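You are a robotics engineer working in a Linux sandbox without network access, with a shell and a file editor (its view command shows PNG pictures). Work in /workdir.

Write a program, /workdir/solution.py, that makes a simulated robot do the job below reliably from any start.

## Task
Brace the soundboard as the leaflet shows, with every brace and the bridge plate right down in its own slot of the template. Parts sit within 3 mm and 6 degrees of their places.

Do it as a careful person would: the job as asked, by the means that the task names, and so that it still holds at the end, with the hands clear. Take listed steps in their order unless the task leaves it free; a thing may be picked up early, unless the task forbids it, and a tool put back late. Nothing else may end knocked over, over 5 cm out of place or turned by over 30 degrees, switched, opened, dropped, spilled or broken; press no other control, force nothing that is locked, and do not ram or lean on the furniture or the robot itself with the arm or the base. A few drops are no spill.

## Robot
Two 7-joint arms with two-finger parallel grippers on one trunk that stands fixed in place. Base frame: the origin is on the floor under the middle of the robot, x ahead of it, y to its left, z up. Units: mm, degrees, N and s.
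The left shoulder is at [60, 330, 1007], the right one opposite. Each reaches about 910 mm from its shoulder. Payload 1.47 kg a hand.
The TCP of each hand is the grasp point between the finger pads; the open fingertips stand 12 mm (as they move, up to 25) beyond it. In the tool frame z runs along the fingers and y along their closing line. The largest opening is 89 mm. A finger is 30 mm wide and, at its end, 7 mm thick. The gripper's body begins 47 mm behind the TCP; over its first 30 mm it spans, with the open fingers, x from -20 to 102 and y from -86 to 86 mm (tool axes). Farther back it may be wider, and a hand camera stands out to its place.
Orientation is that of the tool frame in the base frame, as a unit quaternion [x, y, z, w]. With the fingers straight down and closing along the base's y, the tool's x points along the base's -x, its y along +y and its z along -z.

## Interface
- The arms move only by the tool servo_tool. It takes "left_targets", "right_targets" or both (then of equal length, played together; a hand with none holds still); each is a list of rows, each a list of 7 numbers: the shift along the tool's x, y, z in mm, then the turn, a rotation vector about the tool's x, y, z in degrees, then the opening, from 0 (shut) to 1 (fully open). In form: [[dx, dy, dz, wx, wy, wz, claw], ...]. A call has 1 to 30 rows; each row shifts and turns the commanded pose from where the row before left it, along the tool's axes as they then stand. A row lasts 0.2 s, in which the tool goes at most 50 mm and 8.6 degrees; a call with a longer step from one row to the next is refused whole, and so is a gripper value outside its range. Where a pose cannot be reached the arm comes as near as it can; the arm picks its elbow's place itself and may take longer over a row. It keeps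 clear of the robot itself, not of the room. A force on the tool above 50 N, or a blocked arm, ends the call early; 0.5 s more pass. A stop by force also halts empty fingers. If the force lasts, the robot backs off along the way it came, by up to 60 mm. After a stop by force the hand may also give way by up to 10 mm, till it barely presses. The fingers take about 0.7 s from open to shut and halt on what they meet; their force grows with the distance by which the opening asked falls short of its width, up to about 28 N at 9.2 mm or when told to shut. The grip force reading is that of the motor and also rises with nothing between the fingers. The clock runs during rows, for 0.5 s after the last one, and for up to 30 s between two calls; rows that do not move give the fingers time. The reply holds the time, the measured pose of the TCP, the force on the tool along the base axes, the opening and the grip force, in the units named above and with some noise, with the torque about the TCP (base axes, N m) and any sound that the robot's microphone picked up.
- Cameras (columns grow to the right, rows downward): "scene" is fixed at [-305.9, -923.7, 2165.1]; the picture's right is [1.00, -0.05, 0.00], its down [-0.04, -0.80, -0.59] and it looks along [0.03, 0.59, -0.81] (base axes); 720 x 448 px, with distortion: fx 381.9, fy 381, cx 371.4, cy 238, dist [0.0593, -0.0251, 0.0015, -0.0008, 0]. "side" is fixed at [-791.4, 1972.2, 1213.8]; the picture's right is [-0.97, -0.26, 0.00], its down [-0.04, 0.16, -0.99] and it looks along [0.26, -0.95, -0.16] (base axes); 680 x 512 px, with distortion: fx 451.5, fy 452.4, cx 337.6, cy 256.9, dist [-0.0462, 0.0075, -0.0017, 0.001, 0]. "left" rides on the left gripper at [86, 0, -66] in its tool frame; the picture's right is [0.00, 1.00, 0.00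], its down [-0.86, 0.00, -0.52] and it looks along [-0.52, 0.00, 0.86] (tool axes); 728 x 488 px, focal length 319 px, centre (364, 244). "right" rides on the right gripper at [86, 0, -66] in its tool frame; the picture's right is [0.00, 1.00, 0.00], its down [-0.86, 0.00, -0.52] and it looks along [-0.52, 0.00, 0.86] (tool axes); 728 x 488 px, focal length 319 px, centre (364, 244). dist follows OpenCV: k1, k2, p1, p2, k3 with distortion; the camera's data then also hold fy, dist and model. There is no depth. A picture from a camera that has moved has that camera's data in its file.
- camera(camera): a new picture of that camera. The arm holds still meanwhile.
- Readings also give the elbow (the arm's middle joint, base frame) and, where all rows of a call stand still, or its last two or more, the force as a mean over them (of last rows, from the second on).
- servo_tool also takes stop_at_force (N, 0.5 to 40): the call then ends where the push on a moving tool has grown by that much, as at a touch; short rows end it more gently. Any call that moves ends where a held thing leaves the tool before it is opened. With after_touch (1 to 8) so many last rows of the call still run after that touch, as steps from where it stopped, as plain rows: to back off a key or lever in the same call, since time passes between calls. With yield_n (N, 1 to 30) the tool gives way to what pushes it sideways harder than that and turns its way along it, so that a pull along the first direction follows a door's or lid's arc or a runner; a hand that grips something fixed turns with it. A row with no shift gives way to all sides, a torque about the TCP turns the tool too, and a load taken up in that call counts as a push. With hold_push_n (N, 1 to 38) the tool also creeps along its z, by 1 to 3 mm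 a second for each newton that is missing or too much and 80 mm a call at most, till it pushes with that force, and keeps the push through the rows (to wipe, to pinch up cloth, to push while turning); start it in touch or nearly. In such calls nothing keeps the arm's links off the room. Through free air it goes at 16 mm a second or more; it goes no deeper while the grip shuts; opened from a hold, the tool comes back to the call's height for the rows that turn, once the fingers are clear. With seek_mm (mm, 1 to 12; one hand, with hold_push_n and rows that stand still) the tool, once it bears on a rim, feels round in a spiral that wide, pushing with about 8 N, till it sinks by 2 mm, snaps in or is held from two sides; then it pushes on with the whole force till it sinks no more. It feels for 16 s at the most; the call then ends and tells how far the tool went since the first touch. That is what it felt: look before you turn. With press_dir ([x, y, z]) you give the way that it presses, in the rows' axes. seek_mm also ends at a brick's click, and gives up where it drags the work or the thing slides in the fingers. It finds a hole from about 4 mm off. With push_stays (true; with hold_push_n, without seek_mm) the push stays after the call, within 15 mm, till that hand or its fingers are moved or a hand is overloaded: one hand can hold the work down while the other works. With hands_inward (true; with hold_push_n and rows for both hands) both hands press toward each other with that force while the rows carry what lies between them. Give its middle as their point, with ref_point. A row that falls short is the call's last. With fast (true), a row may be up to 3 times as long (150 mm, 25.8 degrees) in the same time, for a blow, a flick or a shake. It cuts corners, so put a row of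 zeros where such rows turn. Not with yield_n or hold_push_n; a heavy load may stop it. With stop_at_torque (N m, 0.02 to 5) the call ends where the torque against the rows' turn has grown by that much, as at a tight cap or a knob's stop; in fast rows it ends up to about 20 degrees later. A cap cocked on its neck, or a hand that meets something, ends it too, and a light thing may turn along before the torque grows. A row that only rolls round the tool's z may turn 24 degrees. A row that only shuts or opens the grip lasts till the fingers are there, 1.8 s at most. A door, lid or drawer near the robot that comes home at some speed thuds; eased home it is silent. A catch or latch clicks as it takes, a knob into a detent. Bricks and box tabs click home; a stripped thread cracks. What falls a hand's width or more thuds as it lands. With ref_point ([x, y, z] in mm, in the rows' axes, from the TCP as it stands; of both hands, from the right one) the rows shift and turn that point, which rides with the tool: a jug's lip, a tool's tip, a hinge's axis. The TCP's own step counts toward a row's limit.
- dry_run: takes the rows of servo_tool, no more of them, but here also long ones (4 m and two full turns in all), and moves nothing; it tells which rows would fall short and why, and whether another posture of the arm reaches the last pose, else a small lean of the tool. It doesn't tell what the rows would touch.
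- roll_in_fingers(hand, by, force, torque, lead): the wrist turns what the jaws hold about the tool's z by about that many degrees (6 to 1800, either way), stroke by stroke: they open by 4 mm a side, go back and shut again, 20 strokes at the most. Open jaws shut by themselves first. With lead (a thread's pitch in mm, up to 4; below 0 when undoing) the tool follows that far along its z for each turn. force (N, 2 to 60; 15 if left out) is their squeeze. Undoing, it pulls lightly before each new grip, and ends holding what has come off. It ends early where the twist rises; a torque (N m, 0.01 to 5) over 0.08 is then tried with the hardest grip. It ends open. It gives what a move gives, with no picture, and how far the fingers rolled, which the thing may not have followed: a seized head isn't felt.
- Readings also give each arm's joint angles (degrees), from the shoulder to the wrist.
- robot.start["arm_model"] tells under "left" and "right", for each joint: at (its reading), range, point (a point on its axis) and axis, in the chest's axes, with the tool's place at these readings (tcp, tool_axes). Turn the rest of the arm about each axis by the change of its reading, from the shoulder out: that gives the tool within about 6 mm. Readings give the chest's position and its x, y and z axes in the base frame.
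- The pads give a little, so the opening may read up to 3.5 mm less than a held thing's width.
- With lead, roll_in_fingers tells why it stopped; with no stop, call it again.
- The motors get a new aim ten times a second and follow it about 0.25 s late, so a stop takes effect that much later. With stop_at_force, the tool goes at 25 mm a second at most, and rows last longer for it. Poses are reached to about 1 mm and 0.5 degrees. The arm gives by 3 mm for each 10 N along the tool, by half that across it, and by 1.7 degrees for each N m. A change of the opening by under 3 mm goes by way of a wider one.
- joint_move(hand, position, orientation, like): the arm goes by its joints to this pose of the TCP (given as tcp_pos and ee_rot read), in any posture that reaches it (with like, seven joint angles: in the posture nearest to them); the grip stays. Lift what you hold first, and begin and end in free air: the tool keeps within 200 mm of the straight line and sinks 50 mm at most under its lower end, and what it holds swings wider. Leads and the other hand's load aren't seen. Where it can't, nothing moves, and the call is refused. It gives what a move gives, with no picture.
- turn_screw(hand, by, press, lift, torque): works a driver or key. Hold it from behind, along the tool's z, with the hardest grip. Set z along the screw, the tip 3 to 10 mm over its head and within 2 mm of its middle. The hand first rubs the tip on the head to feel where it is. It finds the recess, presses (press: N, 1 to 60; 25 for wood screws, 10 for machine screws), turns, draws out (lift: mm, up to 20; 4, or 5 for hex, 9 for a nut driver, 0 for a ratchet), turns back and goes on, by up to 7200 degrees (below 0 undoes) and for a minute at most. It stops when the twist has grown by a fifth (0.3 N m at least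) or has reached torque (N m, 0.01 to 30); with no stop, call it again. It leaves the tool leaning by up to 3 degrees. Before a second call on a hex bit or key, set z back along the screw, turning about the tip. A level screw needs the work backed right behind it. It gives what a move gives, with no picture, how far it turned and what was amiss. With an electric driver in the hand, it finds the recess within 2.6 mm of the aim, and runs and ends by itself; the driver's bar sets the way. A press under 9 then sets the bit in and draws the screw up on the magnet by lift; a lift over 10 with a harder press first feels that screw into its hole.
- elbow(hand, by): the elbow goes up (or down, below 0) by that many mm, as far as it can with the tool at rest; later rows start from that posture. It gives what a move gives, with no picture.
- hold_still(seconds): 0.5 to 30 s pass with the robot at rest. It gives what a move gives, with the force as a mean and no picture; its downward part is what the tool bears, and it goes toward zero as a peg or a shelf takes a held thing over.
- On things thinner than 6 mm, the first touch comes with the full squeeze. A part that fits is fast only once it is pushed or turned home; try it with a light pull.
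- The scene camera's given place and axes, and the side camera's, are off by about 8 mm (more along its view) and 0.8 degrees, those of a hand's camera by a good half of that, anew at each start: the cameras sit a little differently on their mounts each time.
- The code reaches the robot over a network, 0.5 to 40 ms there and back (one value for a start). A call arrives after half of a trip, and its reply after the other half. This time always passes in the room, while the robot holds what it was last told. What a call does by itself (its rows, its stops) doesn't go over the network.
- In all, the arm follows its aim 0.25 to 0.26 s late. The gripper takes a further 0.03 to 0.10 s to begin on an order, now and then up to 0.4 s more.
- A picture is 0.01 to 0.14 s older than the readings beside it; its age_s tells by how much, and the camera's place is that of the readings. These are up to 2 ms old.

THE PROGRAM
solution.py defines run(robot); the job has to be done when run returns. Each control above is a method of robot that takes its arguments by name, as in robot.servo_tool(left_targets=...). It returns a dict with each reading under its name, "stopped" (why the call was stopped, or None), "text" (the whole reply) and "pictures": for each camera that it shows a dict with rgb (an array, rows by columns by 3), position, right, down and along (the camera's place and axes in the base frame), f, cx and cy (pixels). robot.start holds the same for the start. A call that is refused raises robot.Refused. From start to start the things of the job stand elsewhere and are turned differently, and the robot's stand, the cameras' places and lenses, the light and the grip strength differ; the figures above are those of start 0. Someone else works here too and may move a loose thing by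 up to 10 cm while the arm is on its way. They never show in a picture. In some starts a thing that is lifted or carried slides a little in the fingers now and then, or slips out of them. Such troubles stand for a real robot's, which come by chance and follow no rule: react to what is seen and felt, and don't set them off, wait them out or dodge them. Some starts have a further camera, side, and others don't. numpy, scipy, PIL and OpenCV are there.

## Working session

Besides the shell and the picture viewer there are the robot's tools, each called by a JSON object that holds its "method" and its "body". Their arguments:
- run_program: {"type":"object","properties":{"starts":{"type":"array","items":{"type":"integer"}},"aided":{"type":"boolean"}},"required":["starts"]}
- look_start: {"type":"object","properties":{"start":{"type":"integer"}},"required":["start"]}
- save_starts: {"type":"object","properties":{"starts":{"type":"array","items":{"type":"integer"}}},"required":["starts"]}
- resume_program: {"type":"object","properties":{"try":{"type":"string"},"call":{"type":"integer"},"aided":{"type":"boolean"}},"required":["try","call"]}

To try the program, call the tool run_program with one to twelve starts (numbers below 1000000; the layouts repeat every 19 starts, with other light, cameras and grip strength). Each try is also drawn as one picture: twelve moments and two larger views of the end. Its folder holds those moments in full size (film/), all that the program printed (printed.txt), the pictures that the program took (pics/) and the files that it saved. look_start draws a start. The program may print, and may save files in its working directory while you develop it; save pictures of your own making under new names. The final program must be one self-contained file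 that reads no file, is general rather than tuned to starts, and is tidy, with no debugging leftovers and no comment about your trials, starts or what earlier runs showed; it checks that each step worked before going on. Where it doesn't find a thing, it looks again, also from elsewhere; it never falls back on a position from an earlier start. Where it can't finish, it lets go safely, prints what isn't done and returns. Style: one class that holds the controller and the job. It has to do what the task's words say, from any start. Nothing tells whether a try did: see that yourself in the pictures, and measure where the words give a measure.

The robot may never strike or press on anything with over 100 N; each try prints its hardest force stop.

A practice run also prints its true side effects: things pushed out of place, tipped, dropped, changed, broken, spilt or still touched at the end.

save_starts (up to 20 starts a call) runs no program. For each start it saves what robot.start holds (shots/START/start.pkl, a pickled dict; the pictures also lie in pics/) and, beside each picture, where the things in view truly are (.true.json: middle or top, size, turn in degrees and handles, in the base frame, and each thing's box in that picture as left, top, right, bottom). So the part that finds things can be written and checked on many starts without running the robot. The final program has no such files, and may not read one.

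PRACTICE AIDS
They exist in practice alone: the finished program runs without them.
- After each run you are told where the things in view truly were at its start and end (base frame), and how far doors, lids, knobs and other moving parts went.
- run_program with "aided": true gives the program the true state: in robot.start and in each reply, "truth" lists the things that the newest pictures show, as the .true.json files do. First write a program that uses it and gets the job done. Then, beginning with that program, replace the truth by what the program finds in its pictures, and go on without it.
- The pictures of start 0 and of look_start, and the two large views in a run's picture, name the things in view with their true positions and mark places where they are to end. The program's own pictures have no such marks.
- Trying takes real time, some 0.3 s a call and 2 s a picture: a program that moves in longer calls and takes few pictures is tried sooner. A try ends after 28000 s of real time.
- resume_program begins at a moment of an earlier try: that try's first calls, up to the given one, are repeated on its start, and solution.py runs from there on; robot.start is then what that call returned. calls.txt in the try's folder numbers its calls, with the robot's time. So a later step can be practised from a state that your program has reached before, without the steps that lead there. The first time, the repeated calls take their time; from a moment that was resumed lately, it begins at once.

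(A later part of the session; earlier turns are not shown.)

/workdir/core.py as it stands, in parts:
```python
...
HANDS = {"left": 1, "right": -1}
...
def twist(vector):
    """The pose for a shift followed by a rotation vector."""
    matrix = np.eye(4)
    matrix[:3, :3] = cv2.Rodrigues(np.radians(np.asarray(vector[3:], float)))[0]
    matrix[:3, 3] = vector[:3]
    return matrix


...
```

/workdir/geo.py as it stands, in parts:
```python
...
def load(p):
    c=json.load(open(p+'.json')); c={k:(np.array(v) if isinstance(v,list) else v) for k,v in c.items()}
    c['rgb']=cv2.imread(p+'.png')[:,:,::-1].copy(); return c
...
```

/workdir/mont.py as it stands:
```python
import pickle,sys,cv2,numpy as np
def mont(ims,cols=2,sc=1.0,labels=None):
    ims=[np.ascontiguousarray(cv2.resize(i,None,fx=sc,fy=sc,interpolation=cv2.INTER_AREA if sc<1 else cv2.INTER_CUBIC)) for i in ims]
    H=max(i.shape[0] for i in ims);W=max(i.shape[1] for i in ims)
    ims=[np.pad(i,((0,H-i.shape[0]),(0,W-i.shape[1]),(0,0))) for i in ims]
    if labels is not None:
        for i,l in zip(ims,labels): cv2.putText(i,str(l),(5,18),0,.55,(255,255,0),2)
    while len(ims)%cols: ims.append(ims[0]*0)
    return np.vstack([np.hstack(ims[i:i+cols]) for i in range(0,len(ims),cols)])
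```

View /workdir/v/a.png

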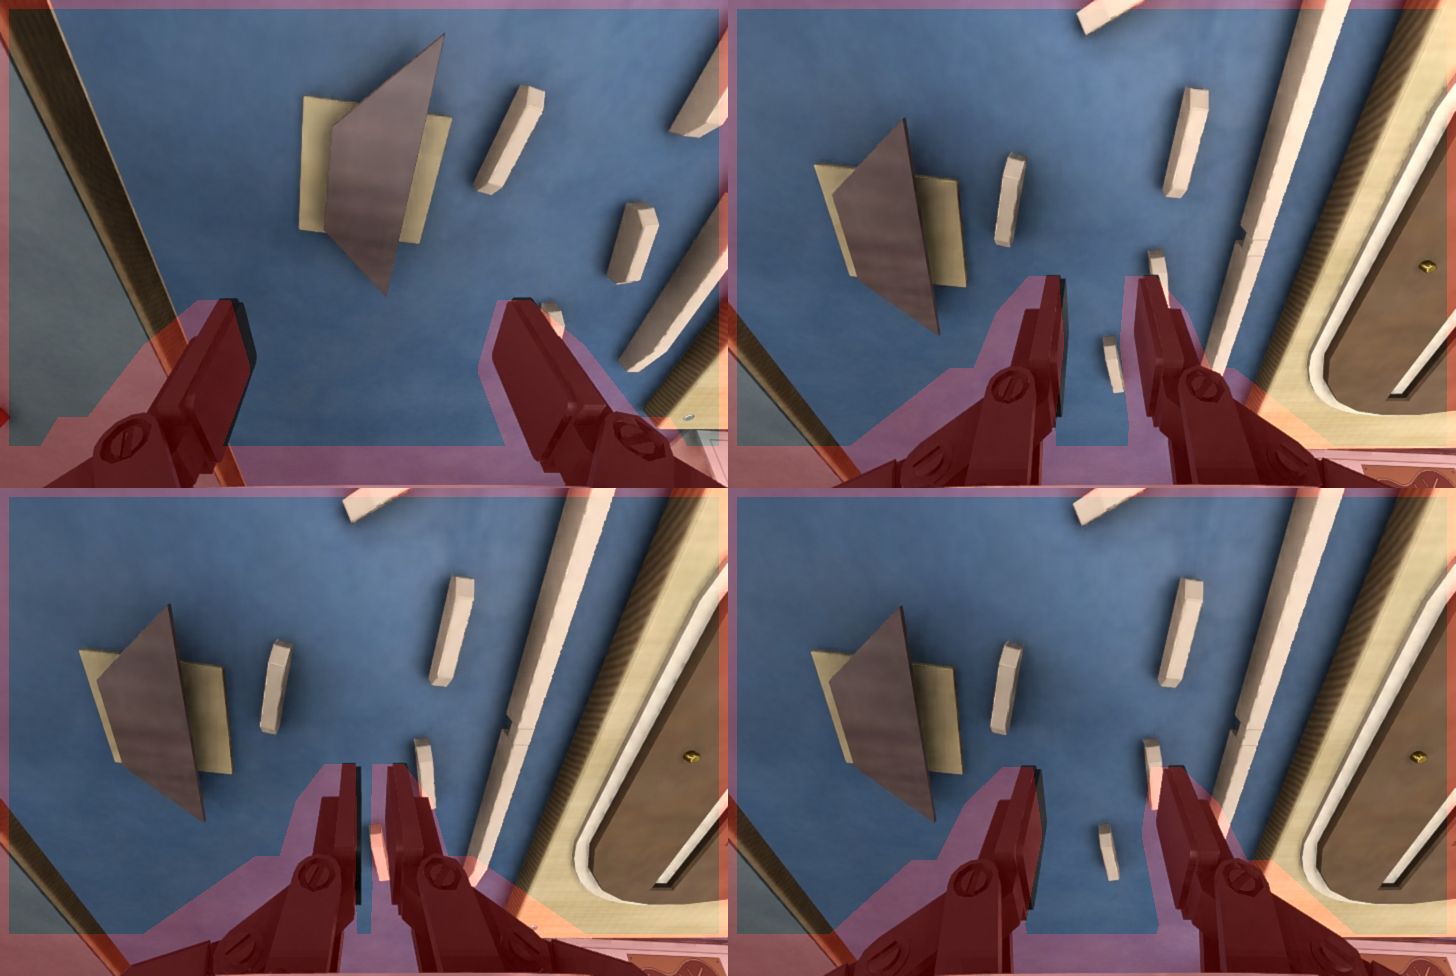

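{"method": "run_program", "body": {"starts": [0], "aided": true}}

```text
start 0: the program ran to its end; ended at 354 s after 216 calls; force stops 0; side effects: none; picture: runs/005_start0/film.png
truly, at the start (base frame, mm): notched brace middle [626.0, 371.0, 748.0], turned -2.0 degrees; bridging brace middle [628.0, -217.0, 748.0], turned -1.0 degrees; wide brace middle [578.0, 431.0, 748.0], turned -1.0 degrees; long tone bar middle [590.0, 474.0, 748.0], turned 0.0 degrees; short tone bar middle [503.0, 595.0, 748.0], turned -82.0 degrees; finger brace middle [550.0, -277.0, 748.0], turned -64.0 degrees; stub brace middle [614.0, -262.0, 748.0], turned -6.0 degrees; stub brace middle [700.0, -265.0, 748.0], turned 10.0 degrees; finger brace middle [499.0, -376.0, 748.0], turned -3.0 degrees; stub brace middle [643.0, -349.0, 748.0], turned -16.0 degrees; stub brace middle [772.0, -291.0, 748.0], turned 10.0 degrees; bridge plate middle [661.0, -415.0, 755.0], turned -98.0 degrees
truly, at the end (base frame, mm): notched brace middle [643.0, 96.0, 769.0], turned -45.0 degrees; bridging brace middle [628.0, -217.0, 748.0], turned -1.0 degrees; wide brace middle [578.0, 431.0, 748.0], turned -1.0 degrees; long tone bar middle [590.0, 474.0, 748.0], turned 0.0 degrees; short tone bar middle [503.0, 595.0, 748.0], turned -82.0 degrees; finger brace middle [550.0, -277.0, 748.0], turned -64.0 degrees; stub brace middle [614.0, -262.0, 748.0], turned -6.0 degrees; stub brace middle [700.0, -265.0, 748.0], turned 10.0 degrees; finger brace middle [499.0, -376.0, 748.0], turned -3.0 degrees; stub brace middle [772.0, -291.0, 748.0], turned 10.0 degrees; bridge plate middle [661.0, -415.0, 755.0], turned -98.0 degrees; plate rest middle [661.0, -415.0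, 747.0], turned -98.0 degrees
.8   451.04  -21.     89.96    0.      0.  ] 0.51 205
[202] bar wide brace [-92.45 360.41] 178.90 234.05 12.80 [-91.62 360.88 -21.   178.86   0.     0.  ] 0.71 273
[202] bar long tone bar [-79.   403.09] 0.08 207.01 7.71 [-78.56 403.51 -21.     0.09   0.     0.  ] 0.64 265
[202] bar short tone bar [-168.88  525.3 ] 98.07 160.94 12.90 [-166.75  524.99  -21.     98.01    0.      0.  ] 0.98 291
[203] move left [-308.87  520.38  256.51   -0.1     0.13 -179.86] err [-0.1   0.    0.5  -0.11  0.11  0.  ] F [0.1, 0.0, -0.6] w 88.80 q7 -72.20 t 333.60 
[204] move right [   8.44 -340.62  214.88  -90.32   -0.43  179.96] err [-2.14  1.32 -3.22  0.04 -0.43 -0.32] F [0.1, 0.3, 0.1] w 89.00 q7 82.50 t 336.70 
[207] move right [   7.91 -517.12  218.05  -90.07   -0.02 -179.96] err [ 1.33  0.77 -0.04 -0.04 -0.02 -0.07] F [-0.3, -0.4, -0.4] w 89.00 q7 65.30 t 340.10 
[210] move right [  12.21 -519.11  218.65   90.25   -0.14 -179.71] err [-0.44  0.65  0.56 -0.29 -0.14  0.25] F [0.2, -0.4, -0.6] w 89.00 q7 -114.90 t 346.40 
[213] move right [  14.31 -321.41  217.37   89.93    0.02 -179.88] err [ 1.86 -1.46 -0.71 -0.12  0.02 -0.07] F [-0.1, 0.0, -0.2] w 89.00 q7 -96.60 t 349.00 
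[215] plate [  -9.46 -484.1    -7.     -8.69    0.      0.  ] 0.44 135
[215] bar? [-238. -421.] -90.00 339.00 6.76
[215] bar long tone bar [-115.05 -286.2 ] -0.98 215.05 10.65 [-114.08 -286.22  -21.     -0.94    0.      0.  ] 0.58 219
[215] bar? [  67.48 -289.18] -1.03 140.12 10.62
[215] bar finger brace [-120.6  -346.05] -64.46 75.72 9.17 [-120.35 -345.97  -21.    -64.51    0.      0.  ] 1.00 183
[215] bar stub brace [ -56.51 -332.06] -5.92 50.98 9.46 [ -56.34 -331.91  -21.     -5.95    0.      0.  ] 0.99 136
[215] bar stub brace [  30.73 -334.87] -170.42 51.15 9.48 [  30.42 -334.98  -21.   -170.44    0.      0.  ] 1.00 138
[215] bar stub brace [ 102.66 -360.38] -169.64 51.18 9.38 [ 102.52 -360.5   -21.   -169.64    0.      0.  ] 0.92 127
[215] bar stub brace [ -27.42 -418.7 ] -15.35 51.43 9.16 [ -27.35 -418.65  -21.    -15.7     0.      0.  ] 0.99 182
[215] bar finger brace [-171.96 -446.31] -3.16 75.33 9.44 [-171.02 -446.11  -21.     -3.18    0.      0.  ] 0.93 227
[215] bar finger brace [  78.5  -620.91] -0.71 62.09 10.73 [  78.9 -619.8  -21.    -0.1    0.     0. ] 0.17 31
Not done: the bridging brace could not be set
[216] move right [-310.3  -660.09  255.49   -0.03   -0.61  179.86] err [ 1.21  0.2  -0.69  0.11 -0.57 -0.11] F [-0.4, 1.2, -0.4] w 89.00 q7 -18.60 t 354.50 
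cpu 30.767870224 calls 216
```

```bash
cd /workdir; head -125 runs/005_start0/printed.txt | cut -c1-220; ls runs/005_start0
```

```text
[0] template left 0.54 [680.   66.  747.1   0.    0.    0. ] [673.55  66.7  753.84  -0.07  -0.18  -0.55] 0.99 623
[1] move left [-314.01  523.61  262.06    0.07    0.    180.  ] err [-0.1  0.7 -1.2 -0.   0.  -0. ] F [0.1, 0.8, 0.1] w 88.90 q7 -34.40 t 9.40 
[2] move right [-51.46   7.74 213.36  90.55  -5.66 172.02] err [-0.2   0.76  0.53 -0.24  0.06  0.15] F [0.6, -0.3, -0.8] w 89.00 q7 -63.70 t 13.30 
[4] calib view 4 [ 0.21  4.32  2.09 -0.08  0.12  0.27] 1.00 579
[4] calib right [-0.13  0.45  0.51  0.07  0.08  0.08  0.59  4.02  1.81 -0.    0.    0.25] rms 0.01 [674.15  70.72 755.65   0.17   0.    -0.  ]
[5] move right [-37.14 -63.61 100.75  88.97   9.3  175.45] err [ 0.22 -0.59 -1.77  0.16 -0.09 -0.23] F [-0.3, 0.0, -0.9] w 89.00 q7 -64.30 t 16.60 
[7] calib view 7 [-0.48 -1.43 -0.11 -0.02  0.09 -0.09] 0.99 191
[7] calib right [-0.12  3.33 -3.66  0.02  0.04  0.29 -0.12  2.89  6.86 -0.02 -0.01  0.01] rms 0.06 [673.43  69.59 760.69  -0.06  -0.01  -0.02]
[8] move right [-103.47  -28.94  118.42    0.18  -30.14  179.99] err [ 0.13  0.79  1.73 -0.08 -0.14  0.16] F [-0.2, -0.4, 0.6] w 89.00 q7 23.10 t 22.00 
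[10] calib view 10 [-3.44 -3.08 -0.38  0.11  0.19 -0.09] 1.00 560
[10] calib right [-3.49  3.76 -4.47  0.11  0.05  0.11 -3.72  3.39  7.35  0.06  0.07  0.14] rms 0.11 [669.83  70.09 761.19   0.06   0.07   0.06]
[11] move right [-79.01 -53.7   93.37  -0.06  -0.19 179.82] err [-0.61 -0.42  0.14  0.18 -0.19 -0.06] F [0.8, -0.1, 0.4] w 89.00 q7 14.70 t 24.70 
[13] calib view 13 [ 0.18 -0.17  0.19  0.03 -0.07 -0.08] 0.99 288
[13] calib right [-3.5   3.51 -4.16  0.08  0.07  0.11 -3.61  3.31  7.02  0.04  0.09  0.12] rms 0.12 [669.94  70.01 760.86   0.05   0.09   0.04]
[14] move right [-33.51 -20.52  92.9  -90.13   0.04 179.85] err [-0.11 -0.28 -0.69  0.15  0.04 -0.13] F [-0.1, -0.1, -0.9] w 89.00 q7 106.20 t 29.00 
[16] calib view 16 [-0.08  0.04  0.21  0.02 -0.08 -0.02] 0.98 291
[16] calib right [-3.57  3.55 -4.19  0.09  0.08  0.12 -3.61  3.34  7.09  0.03  0.08  0.11] rms 0.13 [669.94  70.04 760.93   0.04   0.08   0.03]
[17] move right [ -79.01   54.49  156.94  -95.9    -9.12 -159.58] err [-1.14  0.32 -0.04 -0.03  0.22  0.17] F [-0.1, 0.2, 0.3] w 89.00 q7 123.30 t 32.30 
[19] calib view 19 [ 0.28 -0.31  0.31 -0.05 -0.18 -0.01] 1.00 507
[19] calib right [-3.74  3.51 -4.21  0.07  0.1   0.26 -3.52  3.22  7.13  0.02  0.04 -0.02] rms 0.18 [670.03  69.92 760.97  -0.09   0.04   0.02]
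[20] move right [   5.74 -337.32  218.07  -90.4    -0.02 -179.8 ] err [ 1.12 -1.41 -0.   -0.2  -0.02 -0.4 ] F [0.6, 0.7, 0.2] w 89.00 q7 75.80 t 37.00 
[23] move right [   8.01 -519.62  219.45  -90.07   -0.02  179.88] err [-1.17  0.87  1.37  0.12 -0.02 -0.07] F [-0.1, -0.5, 0.5] w 89.00 q7 59.60 t 40.40 
[26] move right [  12.92 -519.31  214.75   90.17    0.1   179.88] err [-0.24 -0.05 -3.33  0.12  0.1   0.17] F [0.4, -0.7, 0.3] w 89.00 q7 -110.70 t 47.40 
[29] move right [  11.91 -320.51  218.67   90.09    0.27  179.88] err [0.97 0.95 0.59 0.12 0.27 0.09] F [-0.3, -0.1, 0.1] w 89.00 q7 -91.30 t 50.10 
[31] plate [  -9.94 -484.9    -7.     -9.37    0.      0.  ] 0.33 103
[31] bar? [-237.95 -305.5 ] -89.85 108.01 6.56
[31] bar long tone bar [-115.03 -286.53] -0.74 215.05 9.96 [-113.88 -286.43  -21.     -0.74    0.      0.  ] 0.59 220
[31] bar? [  67.99 -289.28] -0.93 139.10 10.22
[31] bar finger brace [-120.29 -346.66] -64.26 75.22 8.69 [-120.07 -346.62  -21.    -64.38    0.      0.  ] 0.99 181
[31] bar stub brace [ -56.09 -332.36] -6.10 51.67 9.23 [ -56.03 -332.25  -21.     -5.76    0.      0.  ] 0.98 135
[31] bar stub brace [  31.43 -335.09] -170.34 51.15 9.15 [  30.63 -335.13  -21.   -170.39    0.      0.  ] 1.00 138
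[31] bar stub brace [ 103.27 -360.46] -169.71 51.62 9.07 [ 103.08 -360.47  -21.   -169.74    0.      0.  ] 0.90 124
[31] bar wide brace [-237.88 -475.5 ] -89.92 230.00 7.03 [-241.06 -475.49  -21.    -90.05    0.      0.  ] 0.49 202
[31] bar stub brace [ -27.12 -418.93] -15.50 51.26 8.91 [ -27.14 -418.89  -21.    -15.69    0.      0.  ] 0.99 183
[31] bar finger brace [-171.   -446.55] -3.20 75.39 8.81 [-170.98 -446.26  -21.     -3.21    0.      0.  ] 0.89 192
[31] bar stub brace [ -84.02 -618.45] 1.99 47.18 5.83 [ -84.48 -619.7   -21.      0.07    0.      0.  ] 0.30 42
[31] bar? [ 100.  -621.5] 0.00 21.00 12.00
[32] move right [-309.5  -659.19  256.59    0.32   -0.04 -179.68] err [ 0.4   1.1   0.39 -0.34 -0.    0.23] F [0.4, 0.0, 0.2] w 89.00 q7 -24.80 t 56.20 
[33] move left [ -19.36   12.58  214.26  -89.77    0.08 -179.92] err [ 1.73  0.64 -1.02 -0.08  0.08  0.23] F [-0.3, 0.3, -1.1] w 88.90 q7 -65.00 t 59.90 
[35] calib view 35 [-1.33  6.81 -1.74  0.24 -0.63  0.02] 1.00 552
[35] calib left [-0.55 -0.5  -0.65  0.21  0.5   0.27 -3.57  5.   -1.86  0.   -0.01  0.05] rms 0.02 [669.98  71.7  751.98  -0.02  -0.01   0.  ]
[36] move left [-29.27  59.   103.52 -90.08  11.84 179.81] err [-1.26 -0.37  0.6   0.17 -0.16 -0.08] F [0.0, -0.6, 0.1] w 88.90 q7 -61.20 t 62.40 
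[38] calib view 38 [-0.56  2.05  0.89  0.07  0.09 -0.03] 0.97 311
[38] calib left [ -0.88   1.68 -11.45   0.19   0.69  -0.01  -3.84   1.46   8.53   0.03   0.01   0.38] rms 0.05 [669.71  68.16 762.37   0.3    0.01   0.03]
[39] move left [-103.96   31.34  110.3    -0.02  -30.14  179.42] err [-1.45 -0.42  0.56  0.59 -0.14 -0.02] F [0.0, -0.3, -0.1] w 88.90 q7 53.70 t 67.80 
[41] calib view 41 [ 1.38  1.58  1.1  -0.23 -0.07 -0.01] 1.00 591
[41] calib left [ -0.57   3.24 -11.06   0.21   0.63   0.03  -3.99   2.83   9.3   -0.07  -0.01   0.32] rms 0.11 [669.56  69.53 763.14   0.25  -0.01  -0.07]
[42] move left [ -83.93   51.82   87.14    0.1     0.23 -179.7 ] err [ 0.16  0.5  -0.8  -0.3   0.23  0.1 ] F [0.5, 0.3, -1.0] w 88.90 q7 17.20 t 70.60 
[44] calib view 44 [ 0.84  0.27 -0.26  0.09  0.08  0.03] 1.00 319
[44] calib left [-1.02  2.56 -9.77  0.14  0.58  0.24 -3.66  3.29  7.85 -0.04  0.04  0.12] rms 0.16 [669.89  69.99 761.69   0.05   0.04  -0.04]
[45] move left [-31.24  15.17  90.5   90.27   0.12 179.96] err [1.34 0.4  1.17 0.04 0.12 0.27] F [-0.3, 0.2, 0.7] w 88.90 q7 102.30 t 74.80 
[47] calib view 47 [ 0.33 -0.15  0.09 -0.04 -0.18 -0.01] 0.99 388
[47] calib left [-1.07  2.15 -9.57  0.1   0.57  0.16 -3.44  3.35  7.55 -0.02  0.    0.18] rms 0.20 [670.11  70.05 761.39   0.11   0.    -0.02]
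[48] move left [-46.61 -47.3  151.89  93.86 -21.03 169.77] err [-0.6   0.61  0.8   0.33 -0.13 -0.04] F [-0.2, -0.3, 0.3] w 88.90 q7 122.60 t 77.50 
[50] calib view 50 [-0.24  0.07  0.09 -0.05 -0.12  0.06] 1.00 561
[50] calib left [-1.11  2.16 -9.56  0.09  0.59  0.18 -3.49  3.34  7.58 -0.03 -0.01  0.18] rms 0.20 [670.06  70.04 761.42   0.1   -0.01  -0.03]
[51] move left [   8.52  354.43  212.96   89.9    -0.27 -179.58] err [-0.53 -0.91 -1.26 -0.42 -0.27 -0.1 ] F [-0.5, -0.7, 0.3] w 88.90 q7 70.80 t 81.90 
[54] move left [-12.07 525.47 213.85  90.04  -1.56 175.07] err [ 0.55  0.72  0.28  0.32  0.35 -0.  ] F [-0.3, -0.1, 0.3] w 88.90 q7 53.80 t 84.60 
[57] move left [  -6.66  534.96  214.36  -89.94    2.13 -175.47] err [ 0.78 -0.46  1.43 -0.02 -0.03 -0.02] F [0.2, -0.8, 0.9] w 88.90 q7 -116.50 t 91.10 
[60] move left [ 12.9  344.32 214.66 -89.78   0.11 179.91] err [1.22 0.52 0.43 0.09 0.11 0.22] F [-0.8, 0.5, -0.3] w 88.90 q7 -98.10 t 94.50 
[62] bar long tone bar [-237.89  369.  ] 89.98 196.00 7.18 [-238.56  369.78  -21.     89.99    0.      0.  ] 0.52 214
[62] notch {('notched brace', 1): 5.78, ('notched brace', -1): 150.95, ('bridging brace', 1): 1.63, ('bridging brace', -1): 11.91}
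[62] bar notched brace [-43.95 300.19] 177.47 361.40 8.59 [-43.48 300.76 -21.    -2.47   0.     0.  ] 0.66 270
[62] bar wide brace [-92.48 360.23] 178.86 234.05 13.12 [-91.74 360.82 -21.   178.89   0.     0.  ] 0.71 275
[62] bar long tone bar [-80.   402.71] 0.11 207.01 7.13 [-78.95 403.23 -21.     0.12   0.     0.  ] 0.71 300
[62] bar short tone bar [-168.99  524.86] 98.14 160.38 13.05 [-166.99  524.93  -21.     98.09    0.      0.  ] 0.99 300
[62] bar short tone bar [-237.82  550.  ] 89.86 164.01 7.33 [-238.5   550.39  -21.     89.96    0.      0.  ] 0.53 161
[62] ===== notched brace
[63] plan notched brace left cost 0.43 from [-43.48 300.76 -21.    -2.47   0.     0.  ] to [-26.15  26.15   0.   -45.     0.     0.  ] grip [  0.     0.    30.92   0.     0.   180.  ]
[64] move left [ -43.71  300.     69.94   -2.62   -0.1  -179.85] err [ 0.19 -0.77  0.03 -0.15 -0.1  -0.16] F [0.0, -0.6, 0.6] w 88.90 q7 -13.30 t 100.20 
[66] fresh 66 [-2.27  0.27  0.    0.    0.    0.08] 1.00 125
[67] move left [ -43.61  300.62   33.54   -2.62   -0.1  -179.85] err [ 0.01 -0.34 -0.37 -0.15 -0.1  -0.2 ] F [0.7, -0.7, -0.1] w 18.40 q7 -14.20 t 103.70 
[68] move left [-43.52 301.93  10.04  -2.17   0.   179.57] err [-0.03  0.97  0.14  0.43  0.    0.26] F [1.4, -0.5, 0.0] w 18.40 q7 -15.00 t 105.40 
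[69] gripped 9.40 28.00 [0.6, 0.9, -0.5] rel [ 0.13 -0.98 -0.33 -0.43  0.11 -0.26]
[71] in hand 71 [ 0.07  0.08  0.34  0.    0.93 -0.09] 1.00 31
[72] move left [-43.01 300.    66.64  -2.62   0.12 179.91] err [-0.49 -0.93 -0.6   0.09  0.12 -0.2 ] F [-0.2, 0.1, 0.2] w 8.90 q7 -13.30 t 109.10 
[73] move left [ -26.3    25.57   66.4   -44.88    0.05 -179.63] err [-0.17 -0.52 -0.84 -0.37  0.05  0.12] F [-0.3, 0.6, 0.1] w 8.90 q7 -24.40 t 112.20 
[74] move left [-25.51  26.98  41.1  -44.77   0.11 179.61] err [ 0.26  1.05 -0.14  0.39  0.11  0.23] F [0.7, -0.1, -0.7] w 8.90 q7 -25.10 t 113.80 
[76] in hand 76 [ 0.   -0.08  0.   -0.   -0.16  0.09] 1.00 31
[77] move left [ -25.91   25.79   33.6   -45.28    0.16 -179.67] err [-0.28 -0.05  5.35 -0.33  0.16 -0.28] F [-0.2, 0.7, -0.6] w 8.90 q7 -24.90 t 117.70 stopped in row 11 (left hand): the force on the tool changed
[77] touch 2.35 [ 0.21  0.09  2.35  0.33  0.16 -0.28]
[78] seek -1.95 [-0.82  0.18 -1.95 -0.17 -0.42 -1.41] time_s: 135.0
left_tcp_pos: [643.4, 97.0, 790.7]
left_ee_rot: [0.919, -0.393, 0.003, 0.003]
left_force: [-3.3, -1.1, 8.9]
left_mean force: [0.17, -0.53, 7.08]
left_ft_torque: [0.01, 0.05, 0.65]
left_gripper_width: 9.6
left_grasp_force: 28.0
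left_joint angles: [23.5, 42.0, -2.3, 86.6, 2.4, 51.2, -26.0]
left_elbow: [276.2, 236.8, 1188.6]
right_tcp_pos: [359.4, -589.1, 1017.4]
right_ee_rot: [1.0, 0.002, 0.001, -0.004]
right_force: [-0.1, 0.3, -0.8]
right_mean force: [-0.01, -0.01, -0.06]
right_ft_torque: [-0.03, 0.01, -0.02]
right_gripper_width: 89.0
right_grasp_force: 0.1
right_joint angles: [14.8, -24.6, -47.5, 124.0, -18.2, 74.1, -25.0]
right_elbow: [-18.3, -386.4, 1283.3]
left joints allow a turn about the tool's z of: [170.0, -230.0]
the left tool went since the first touch: [-0.9, 1.1, -1.1]
chest position: [-0.1, 0.0, 1007.1]
chest axes: [[1.0, 0.0, 0.0003], [0.0, 1.0, 0.0], [-0.0003, 0.0, 1.0]]
[80] move left [ -27.9    27.88   52.9   -47.75    0.02 -179.73] err [ 1.31 -0.45 -6.6  -0.37  0.29 -1.49] F [-0.7, 0.4, -0.6] w 17.90 q7 -26.60 t 137.80 
[81] move left [-83.46 -13.67 155.09 -44.66   0.   179.65] err [ 0.77  0.88 -0.14  0.35  0.    0.34] F [0.4, 1.3, 0.1] w 88.80 q7 -17.80 t 139.90 
[84] move left [ 17.32  84.85 154.52 -45.03  -0.27 179.89] err [-1.18 -0.27  0.76  0.11 -0.27 -0.03] F [-0.3, 0.5, -0.1] w 88.80 q7 -30.60 t 142.30 
[86] inspect notched brace [83, 86] [-0.68 -0.16 -0.63 -0.    0.19 -0.18] 0.98 241
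[86] ===== bridging brace
[87] move left [   9.72  354.23  214.56   89.73   -0.03 -179.83] err [-0.34 -2.1   0.34 -0.17 -0.03 -0.27] F [0.4, 0.2, 0.0] w 88.80 q7 71.50 t 147.40 
[90] move left [-11.37 526.67 212.65  90.05  -1.97 175.47] err [-0.61  0.12 -1.02 -0.09 -0.05 -0.03] F [0.2, 0.3, -0.4] w 88.80 q7 55.50 t 150.20 
[93] move left [  -6.16  534.36  215.36  -89.76    2.29 -175.14] err [ 0.23  0.13  2.41 -0.34  0.14  0.14] F [-0.2, 0.2, -0.3] w 88.80 q7 -115.30 t 157.40 
[96] move left [  10.5   343.23  214.45  -89.94    0.11 -179.93] err [ 0.13 -1.89  0.23 -0.07  0.11  0.06] F [-0.4, -0.4, 0.1] w 88.80 q7 -97.20 t 160.80 
[98] notch {('notched brace', 1): 38.95, ('notched brace', -1): 24.18, ('bridging brace', 1): 21.76, ('bridging brace', -1): 18.16}
[98] bar notched brace [-237.89  451.5 ] 89.92 361.01 7.17 [-239.09  450.69  -21.     89.93    0.      0.  ] 0.50 199
[98] bar wide brace [-92.5  359.96] 178.84 234.13 13.02 [-91.72 360.61 -21.   178.93   0.     0.  ] 0.70 269
[98] bar long tone bar [-80.   402.53] 0.04 207.00 6.91 [-78.91 403.08 -21.     0.22   0.     0.  ] 0.62 260
[98] bar short tone bar [-168.82  524.6 ] 98.13 160.95 12.86 [-166.92  524.77  -21.     98.04    0.      0.  ] 0.98 296
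[99] move left [-307.28  519.28  256.11   -0.33    0.24  179.57] err [-1.7  -1.09  0.1   0.46  0.23 -0.23] F [0.9, 0.7, 0.4] w 88.80 q7 -37.00 t 166.70 
[100] move right [   6.24 -339.32  218.57  -89.75   -0.19 -179.96] err [-0.87 -0.9   0.49 -0.04 -0.19  0.25] F [-0.8, -0.3, 0.6] w 89.00 q7 87.00 t 170.30 
[103] move right [   6.91 -519.12  218.65  -90.07    0.06  179.96] err [-0.67 -0.23  0.57  0.04  0.06 -0.07] F [0.8, -0.1, -0.5] w 89.00 q7 70.00 t 173.00 
[106] move right [  12.62 -518.72  215.55   90.25   -0.22 -179.96] err [-0.82  0.24 -2.53 -0.04 -0.22  0.25] F [-0.4, -0.2, 0.5] w 89.00 q7 -101.50 t 179.30 
[109] move right [  12.31 -318.01  216.57   89.92    0.35  179.64] err [-1.54  0.56 -1.5   0.36  0.35 -0.07] F [-0.2, 0.1, 0.7] w 89.00 q7 -81.40 t 182.10 
[111] plate [ -16.09 -484.35   -7.     -7.87    0.      0.  ] 0.19 60
[111] bar finger brace [-237.95 -293.  ] -89.80 83.02 6.79 [-238.32 -294.02  -21.    -90.16    0.      0.  ] 0.45 58
calls.txt
dbg_031_survey.png
dbg_062_survey.png
dbg_098_survey.png
dbg_111_survey.png
dbg_124_survey.png
dbg_137_survey.png
dbg_150_survey.png
dbg_163_survey.png
dbg_176_survey.png
dbg_189_survey.png
dbg_202_survey.png
dbg_215_survey.png
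film
film.png
pics
printed.txt
rec.pkl
solution.py
```

```bash
cd /workdir; cat > t2.py <<'E'
import pickle,sys,numpy as np,cv2
from core import *
from mont import *
np.set_printoptions(precision=2,suppress=True,linewidth=200)
d=sys.argv[1]
start,calls=pickle.load(open(d+'/rec.pkl','rb'))
def M(r,h):
    m=np.eye(4);m[:3,:3]=Rotation.from_quat(r[h+'_ee_rot']).as_matrix();m[:3,3]=r[h+'_tcp_pos'];return m
for h in HANDS:
    aim=M(start,h)
    for i,(n,k,r) in enumerate(calls[:int(sys.argv[2])]):
        if n=='servo_tool' and h+'_targets' in k:
            for row in k[h+'_targets']: aim=aim@twist(row[:6])
            act=True
            if r['stopped']: aim=M(r,h)
        elif n=='hold_still' and act: act=False
        else: act=False; continue
        m=M(r,h); print(h,i+1,n,m[:3,3]-aim[:3,3],Rotation.from_matrix(m[:3,:3]@aim[:3,:3].T).as_rotvec(degrees=True),r['stopped'])
E
python3 t2.py runs/005_start0 112; python3 -c "
import cv2; from mont import *
d='runs/005_start0/'
a=mont([cv2.imread(d+f'dbg_{n}_survey.png') for n in ('031','062')],2)
import glob
f=sorted(glob.glob(d+'pics/0[23]*_right.png'))[-4:];print(f)
b=mont([cv2.imread(x) for x in f],2)
cv2.imwrite('v/a.png',mont([a,b],1))
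"
```

```text
left 1 servo_tool [ 0.1  0.7 -1.2] [0. 0. 0.] None
left 33 servo_tool [ 0.54  2.33 -2.22] [ 0.08 -0.08  0.23] None
left 34 hold_still [ 0.74  2.23 -1.62] [ 0.08 -0.24  0.4 ] None
left 36 servo_tool [ 0.48  0.94 -1.27] [-0.07 -0.06  0.35] None
left 37 hold_still [ 0.38  1.34 -1.77] [0.09 0.1  0.37] None
left 39 servo_tool [ 1.59  0.42 -0.47] [-0.41 -0.04  0.06] None
left 40 hold_still [ 1.59  0.42 -0.47] [-0.33 -0.04  0.2 ] None
left 42 servo_tool [ 1.36  0.87 -1.38] [-0.03  0.2   0.29] None
left 43 hold_still [ 1.46  1.07 -1.18] [-0.03  0.08  0.29] None
left 45 servo_tool [ 1.25  0.01 -0.07] [-0.15  0.04  0.57] None
left 46 hold_still [ 1.05  0.21 -0.07] [-0.15  0.04  0.33] None
left 48 servo_tool [0.69 0.55 0.95] [ 0.01 -0.25  0.19] None
left 49 hold_still [0.79 0.75 0.85] [-0.07 -0.17  0.2 ] None
left 51 servo_tool [ 0.08  1.55 -0.75] [0.2  0.24 0.1 ] None
left 52 hold_still [-0.12  1.25 -0.95] [0.2  0.24 0.1 ] None
left 54 servo_tool [-1.16  0.65 -0.06] [-0.15 -0.07  0.06] None
left 55 hold_still [-1.56  0.65 -0.96] [-0.07  0.01  0.06] None
left 57 servo_tool [-2.15  1.39  0.45] [-0.1  -0.02  0.04] None
left 58 hold_still [-1.75  0.69  0.25] [-0.11 -0.02  0.2 ] None
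left 60 servo_tool [-0.58  1.98  1.04] [0.   0.07 0.42] None
left 61 hold_still [-0.68  1.88  0.74] [0.   0.07 0.42] None
left 64 servo_tool [-0.77  0.72  0.84] [ 0.15 -0.03  0.26] None
left 65 hold_still [-0.67  0.82  1.04] [ 0.15 -0.03  0.26] None
left 67 servo_tool [-0.68  0.58  0.67] [ 0.29 -0.14  0.07] None
left 68 servo_tool [-0.56  1.67  0.8 ] [-0.14 -0.12  0.33] None
left 69 servo_tool [-0.46  1.67  1.  ] [-0.14 -0.23  0.33] None
left 70 hold_still [-0.56  1.67  0.9 ] [-0.14 -0.12  0.33] None
left 72 servo_tool [-0.22  0.86  0.3 ] [-0.22  0.01  0.13] None
left 73 servo_tool [0.15 0.41 0.51] [ 0.08 -0.22  0.25] None
left 74 servo_tool [0.8  1.37 0.36] [-0.12  0.14  0.48] None
left 75 hold_still [0.9  1.37 0.66] [-0.12  0.14  0.48] None
left 77 servo_tool [0. 0. 0.] [0. 0. 0.] stopped in row 11 (left hand): the force on the tool changed by as much as was asked; the commanded pose now lies on the row's line, as far along as the tool got
left 78 servo_tool [-0.7  1.2 -4.3] [-0.77 -0.05 -1.13] None
left 79 servo_tool [-0.8  1.4 -4.1] [-0.62  0.01 -0.98] None
left 80 servo_tool [ -1.99   2.41 -10.7 ] [-0.15 -0.05 -2.47] None
left 81 servo_tool [ -3.92   6.19 -10.78] [-0.4   0.19 -2.13] None
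left 82 hold_still [ -3.92   6.09 -10.58] [-0.4   0.19 -2.13] None
left 84 servo_tool [  0.5    1.41 -10.84] [-0.66  0.07 -2.16] None
left 85 hold_still [  0.3    1.41 -11.14] [-0.49 -0.12 -2.01] None
left 87 servo_tool [ 11.69   2.78 -13.14] [-0.47  0.05 -2.27] None
left 88 hold_still [ 11.79   2.88 -12.94] [-0.47  0.05 -2.27] None
left 90 servo_tool [ 18.55   4.51 -15.31] [-0.42  0.14 -2.29] None
left 91 hold_still [ 18.85   4.01 -15.31] [-0.49  0.23 -2.46] None
left 93 servo_tool [ 19.12   3.93 -12.98] [-0.36 -0.12 -2.32] None
left 94 hold_still [ 19.12   3.93 -13.28] [-0.28 -0.04 -2.32] None
left 96 servo_tool [  9.52   3.13 -12.1 ] [-0.17 -0.11 -2.26] None
left 97 hold_still [  9.52   3.13 -12.4 ] [-0.17  0.06 -2.26] None
left 99 servo_tool [ 17.97  14.9  -12.49] [-0.63  0.28 -2.49] None
right 2 servo_tool [-0.82  0.05  0.44] [-0.08  0.22  0.16] None
right 3 hold_still [-0.72  0.05  0.64] [-0.08  0.22  0.16] None
right 5 servo_tool [-0.24 -0.57 -0.98] [ 0.02  0.03 -0.03] None
right 6 hold_still [-0.34 -0.57 -1.08] [ 0.03  0.19 -0.13] None
right 8 servo_tool [-1.18  0.35  0.58] [0.02 0.04 0.05] None
right 9 hold_still [-1.08  0.25  0.48] [0.02 0.04 0.05] None
right 11 servo_tool [-0.47 -0.15  0.61] [-0.16 -0.15 -0.02] None
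right 12 hold_still [-0.87  0.35  0.41] [-0.16 -0.15 -0.02] None
right 14 servo_tool [-1.14  0.23 -0.25] [-0.12  0.01 -0.15] None
right 15 hold_still [-1.04  0.23 -0.25] [-0.11  0.01 -0.07] None
right 17 servo_tool [-0.74 -0.74 -0.15] [0.04 0.   0.17] None
right 18 hold_still [-0.64 -0.74  0.05] [0.04 0.   0.17] None
right 20 servo_tool [-0.86  0.61 -0.21] [ 0.01 -0.2  -0.23] None
right 21 hold_still [-0.86  0.81 -0.21] [ 0.01 -0.04 -0.23] None
right 23 servo_tool [-0.71 -0.37  1.11] [-0.01  0.09 -0.3 ] None
right 24 hold_still [-0.71 -0.37  0.91] [-0.01  0.09 -0.3 ] None
right 26 servo_tool [-0.65 -0.16 -2.43] [-0.11 -0.03 -0.13] None
right 27 hold_still [-0.65 -0.26 -2.13] [-0.11 -0.03 -0.13] None
right 29 servo_tool [-1.14 -1.22 -1.94] [-0.38 -0.15 -0.05] None
right 30 hold_still [-0.94 -0.52 -2.24] [-0.22 -0.16  0.12] None
right 32 servo_tool [-0.75  0.07 -1.42] [ 0.13 -0.16  0.34] None
right 100 servo_tool [-2.93  0.57  0.44] [-0.06 -0.19  0.48] None
right 101 hold_still [-3.03  0.47  0.34] [ 0.02 -0.11  0.48] None
right 103 servo_tool [-1.76 -0.2   0.83] [ 0.08 -0.07  0.41] None
right 104 hold_still [-2.36 -0.5   1.43] [-0.08 -0.07  0.24] None
right 106 servo_tool [-2.6   0.36 -1.09] [ 0.14 -0.03  0.49] None
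right 107 hold_still [-2.2  -0.34 -0.69] [0.22 0.05 0.17] None
right 109 servo_tool [-3.34  1.18 -1.43] [-0.13 -0.31  0.09] None
right 110 hold_still [-3.14  0.48 -1.33] [ 0.04 -0.31  0.09] None
right 112 servo_tool [-2.2  -1.57 -3.09] [ 0.27 -0.08  0.44] None
['runs/005_start0/pics/027_right.png', 'runs/005_start0/pics/030_right.png', 'runs/005_start0/pics/034_right.png', 'runs/005_start0/pics/037_right.png']
```

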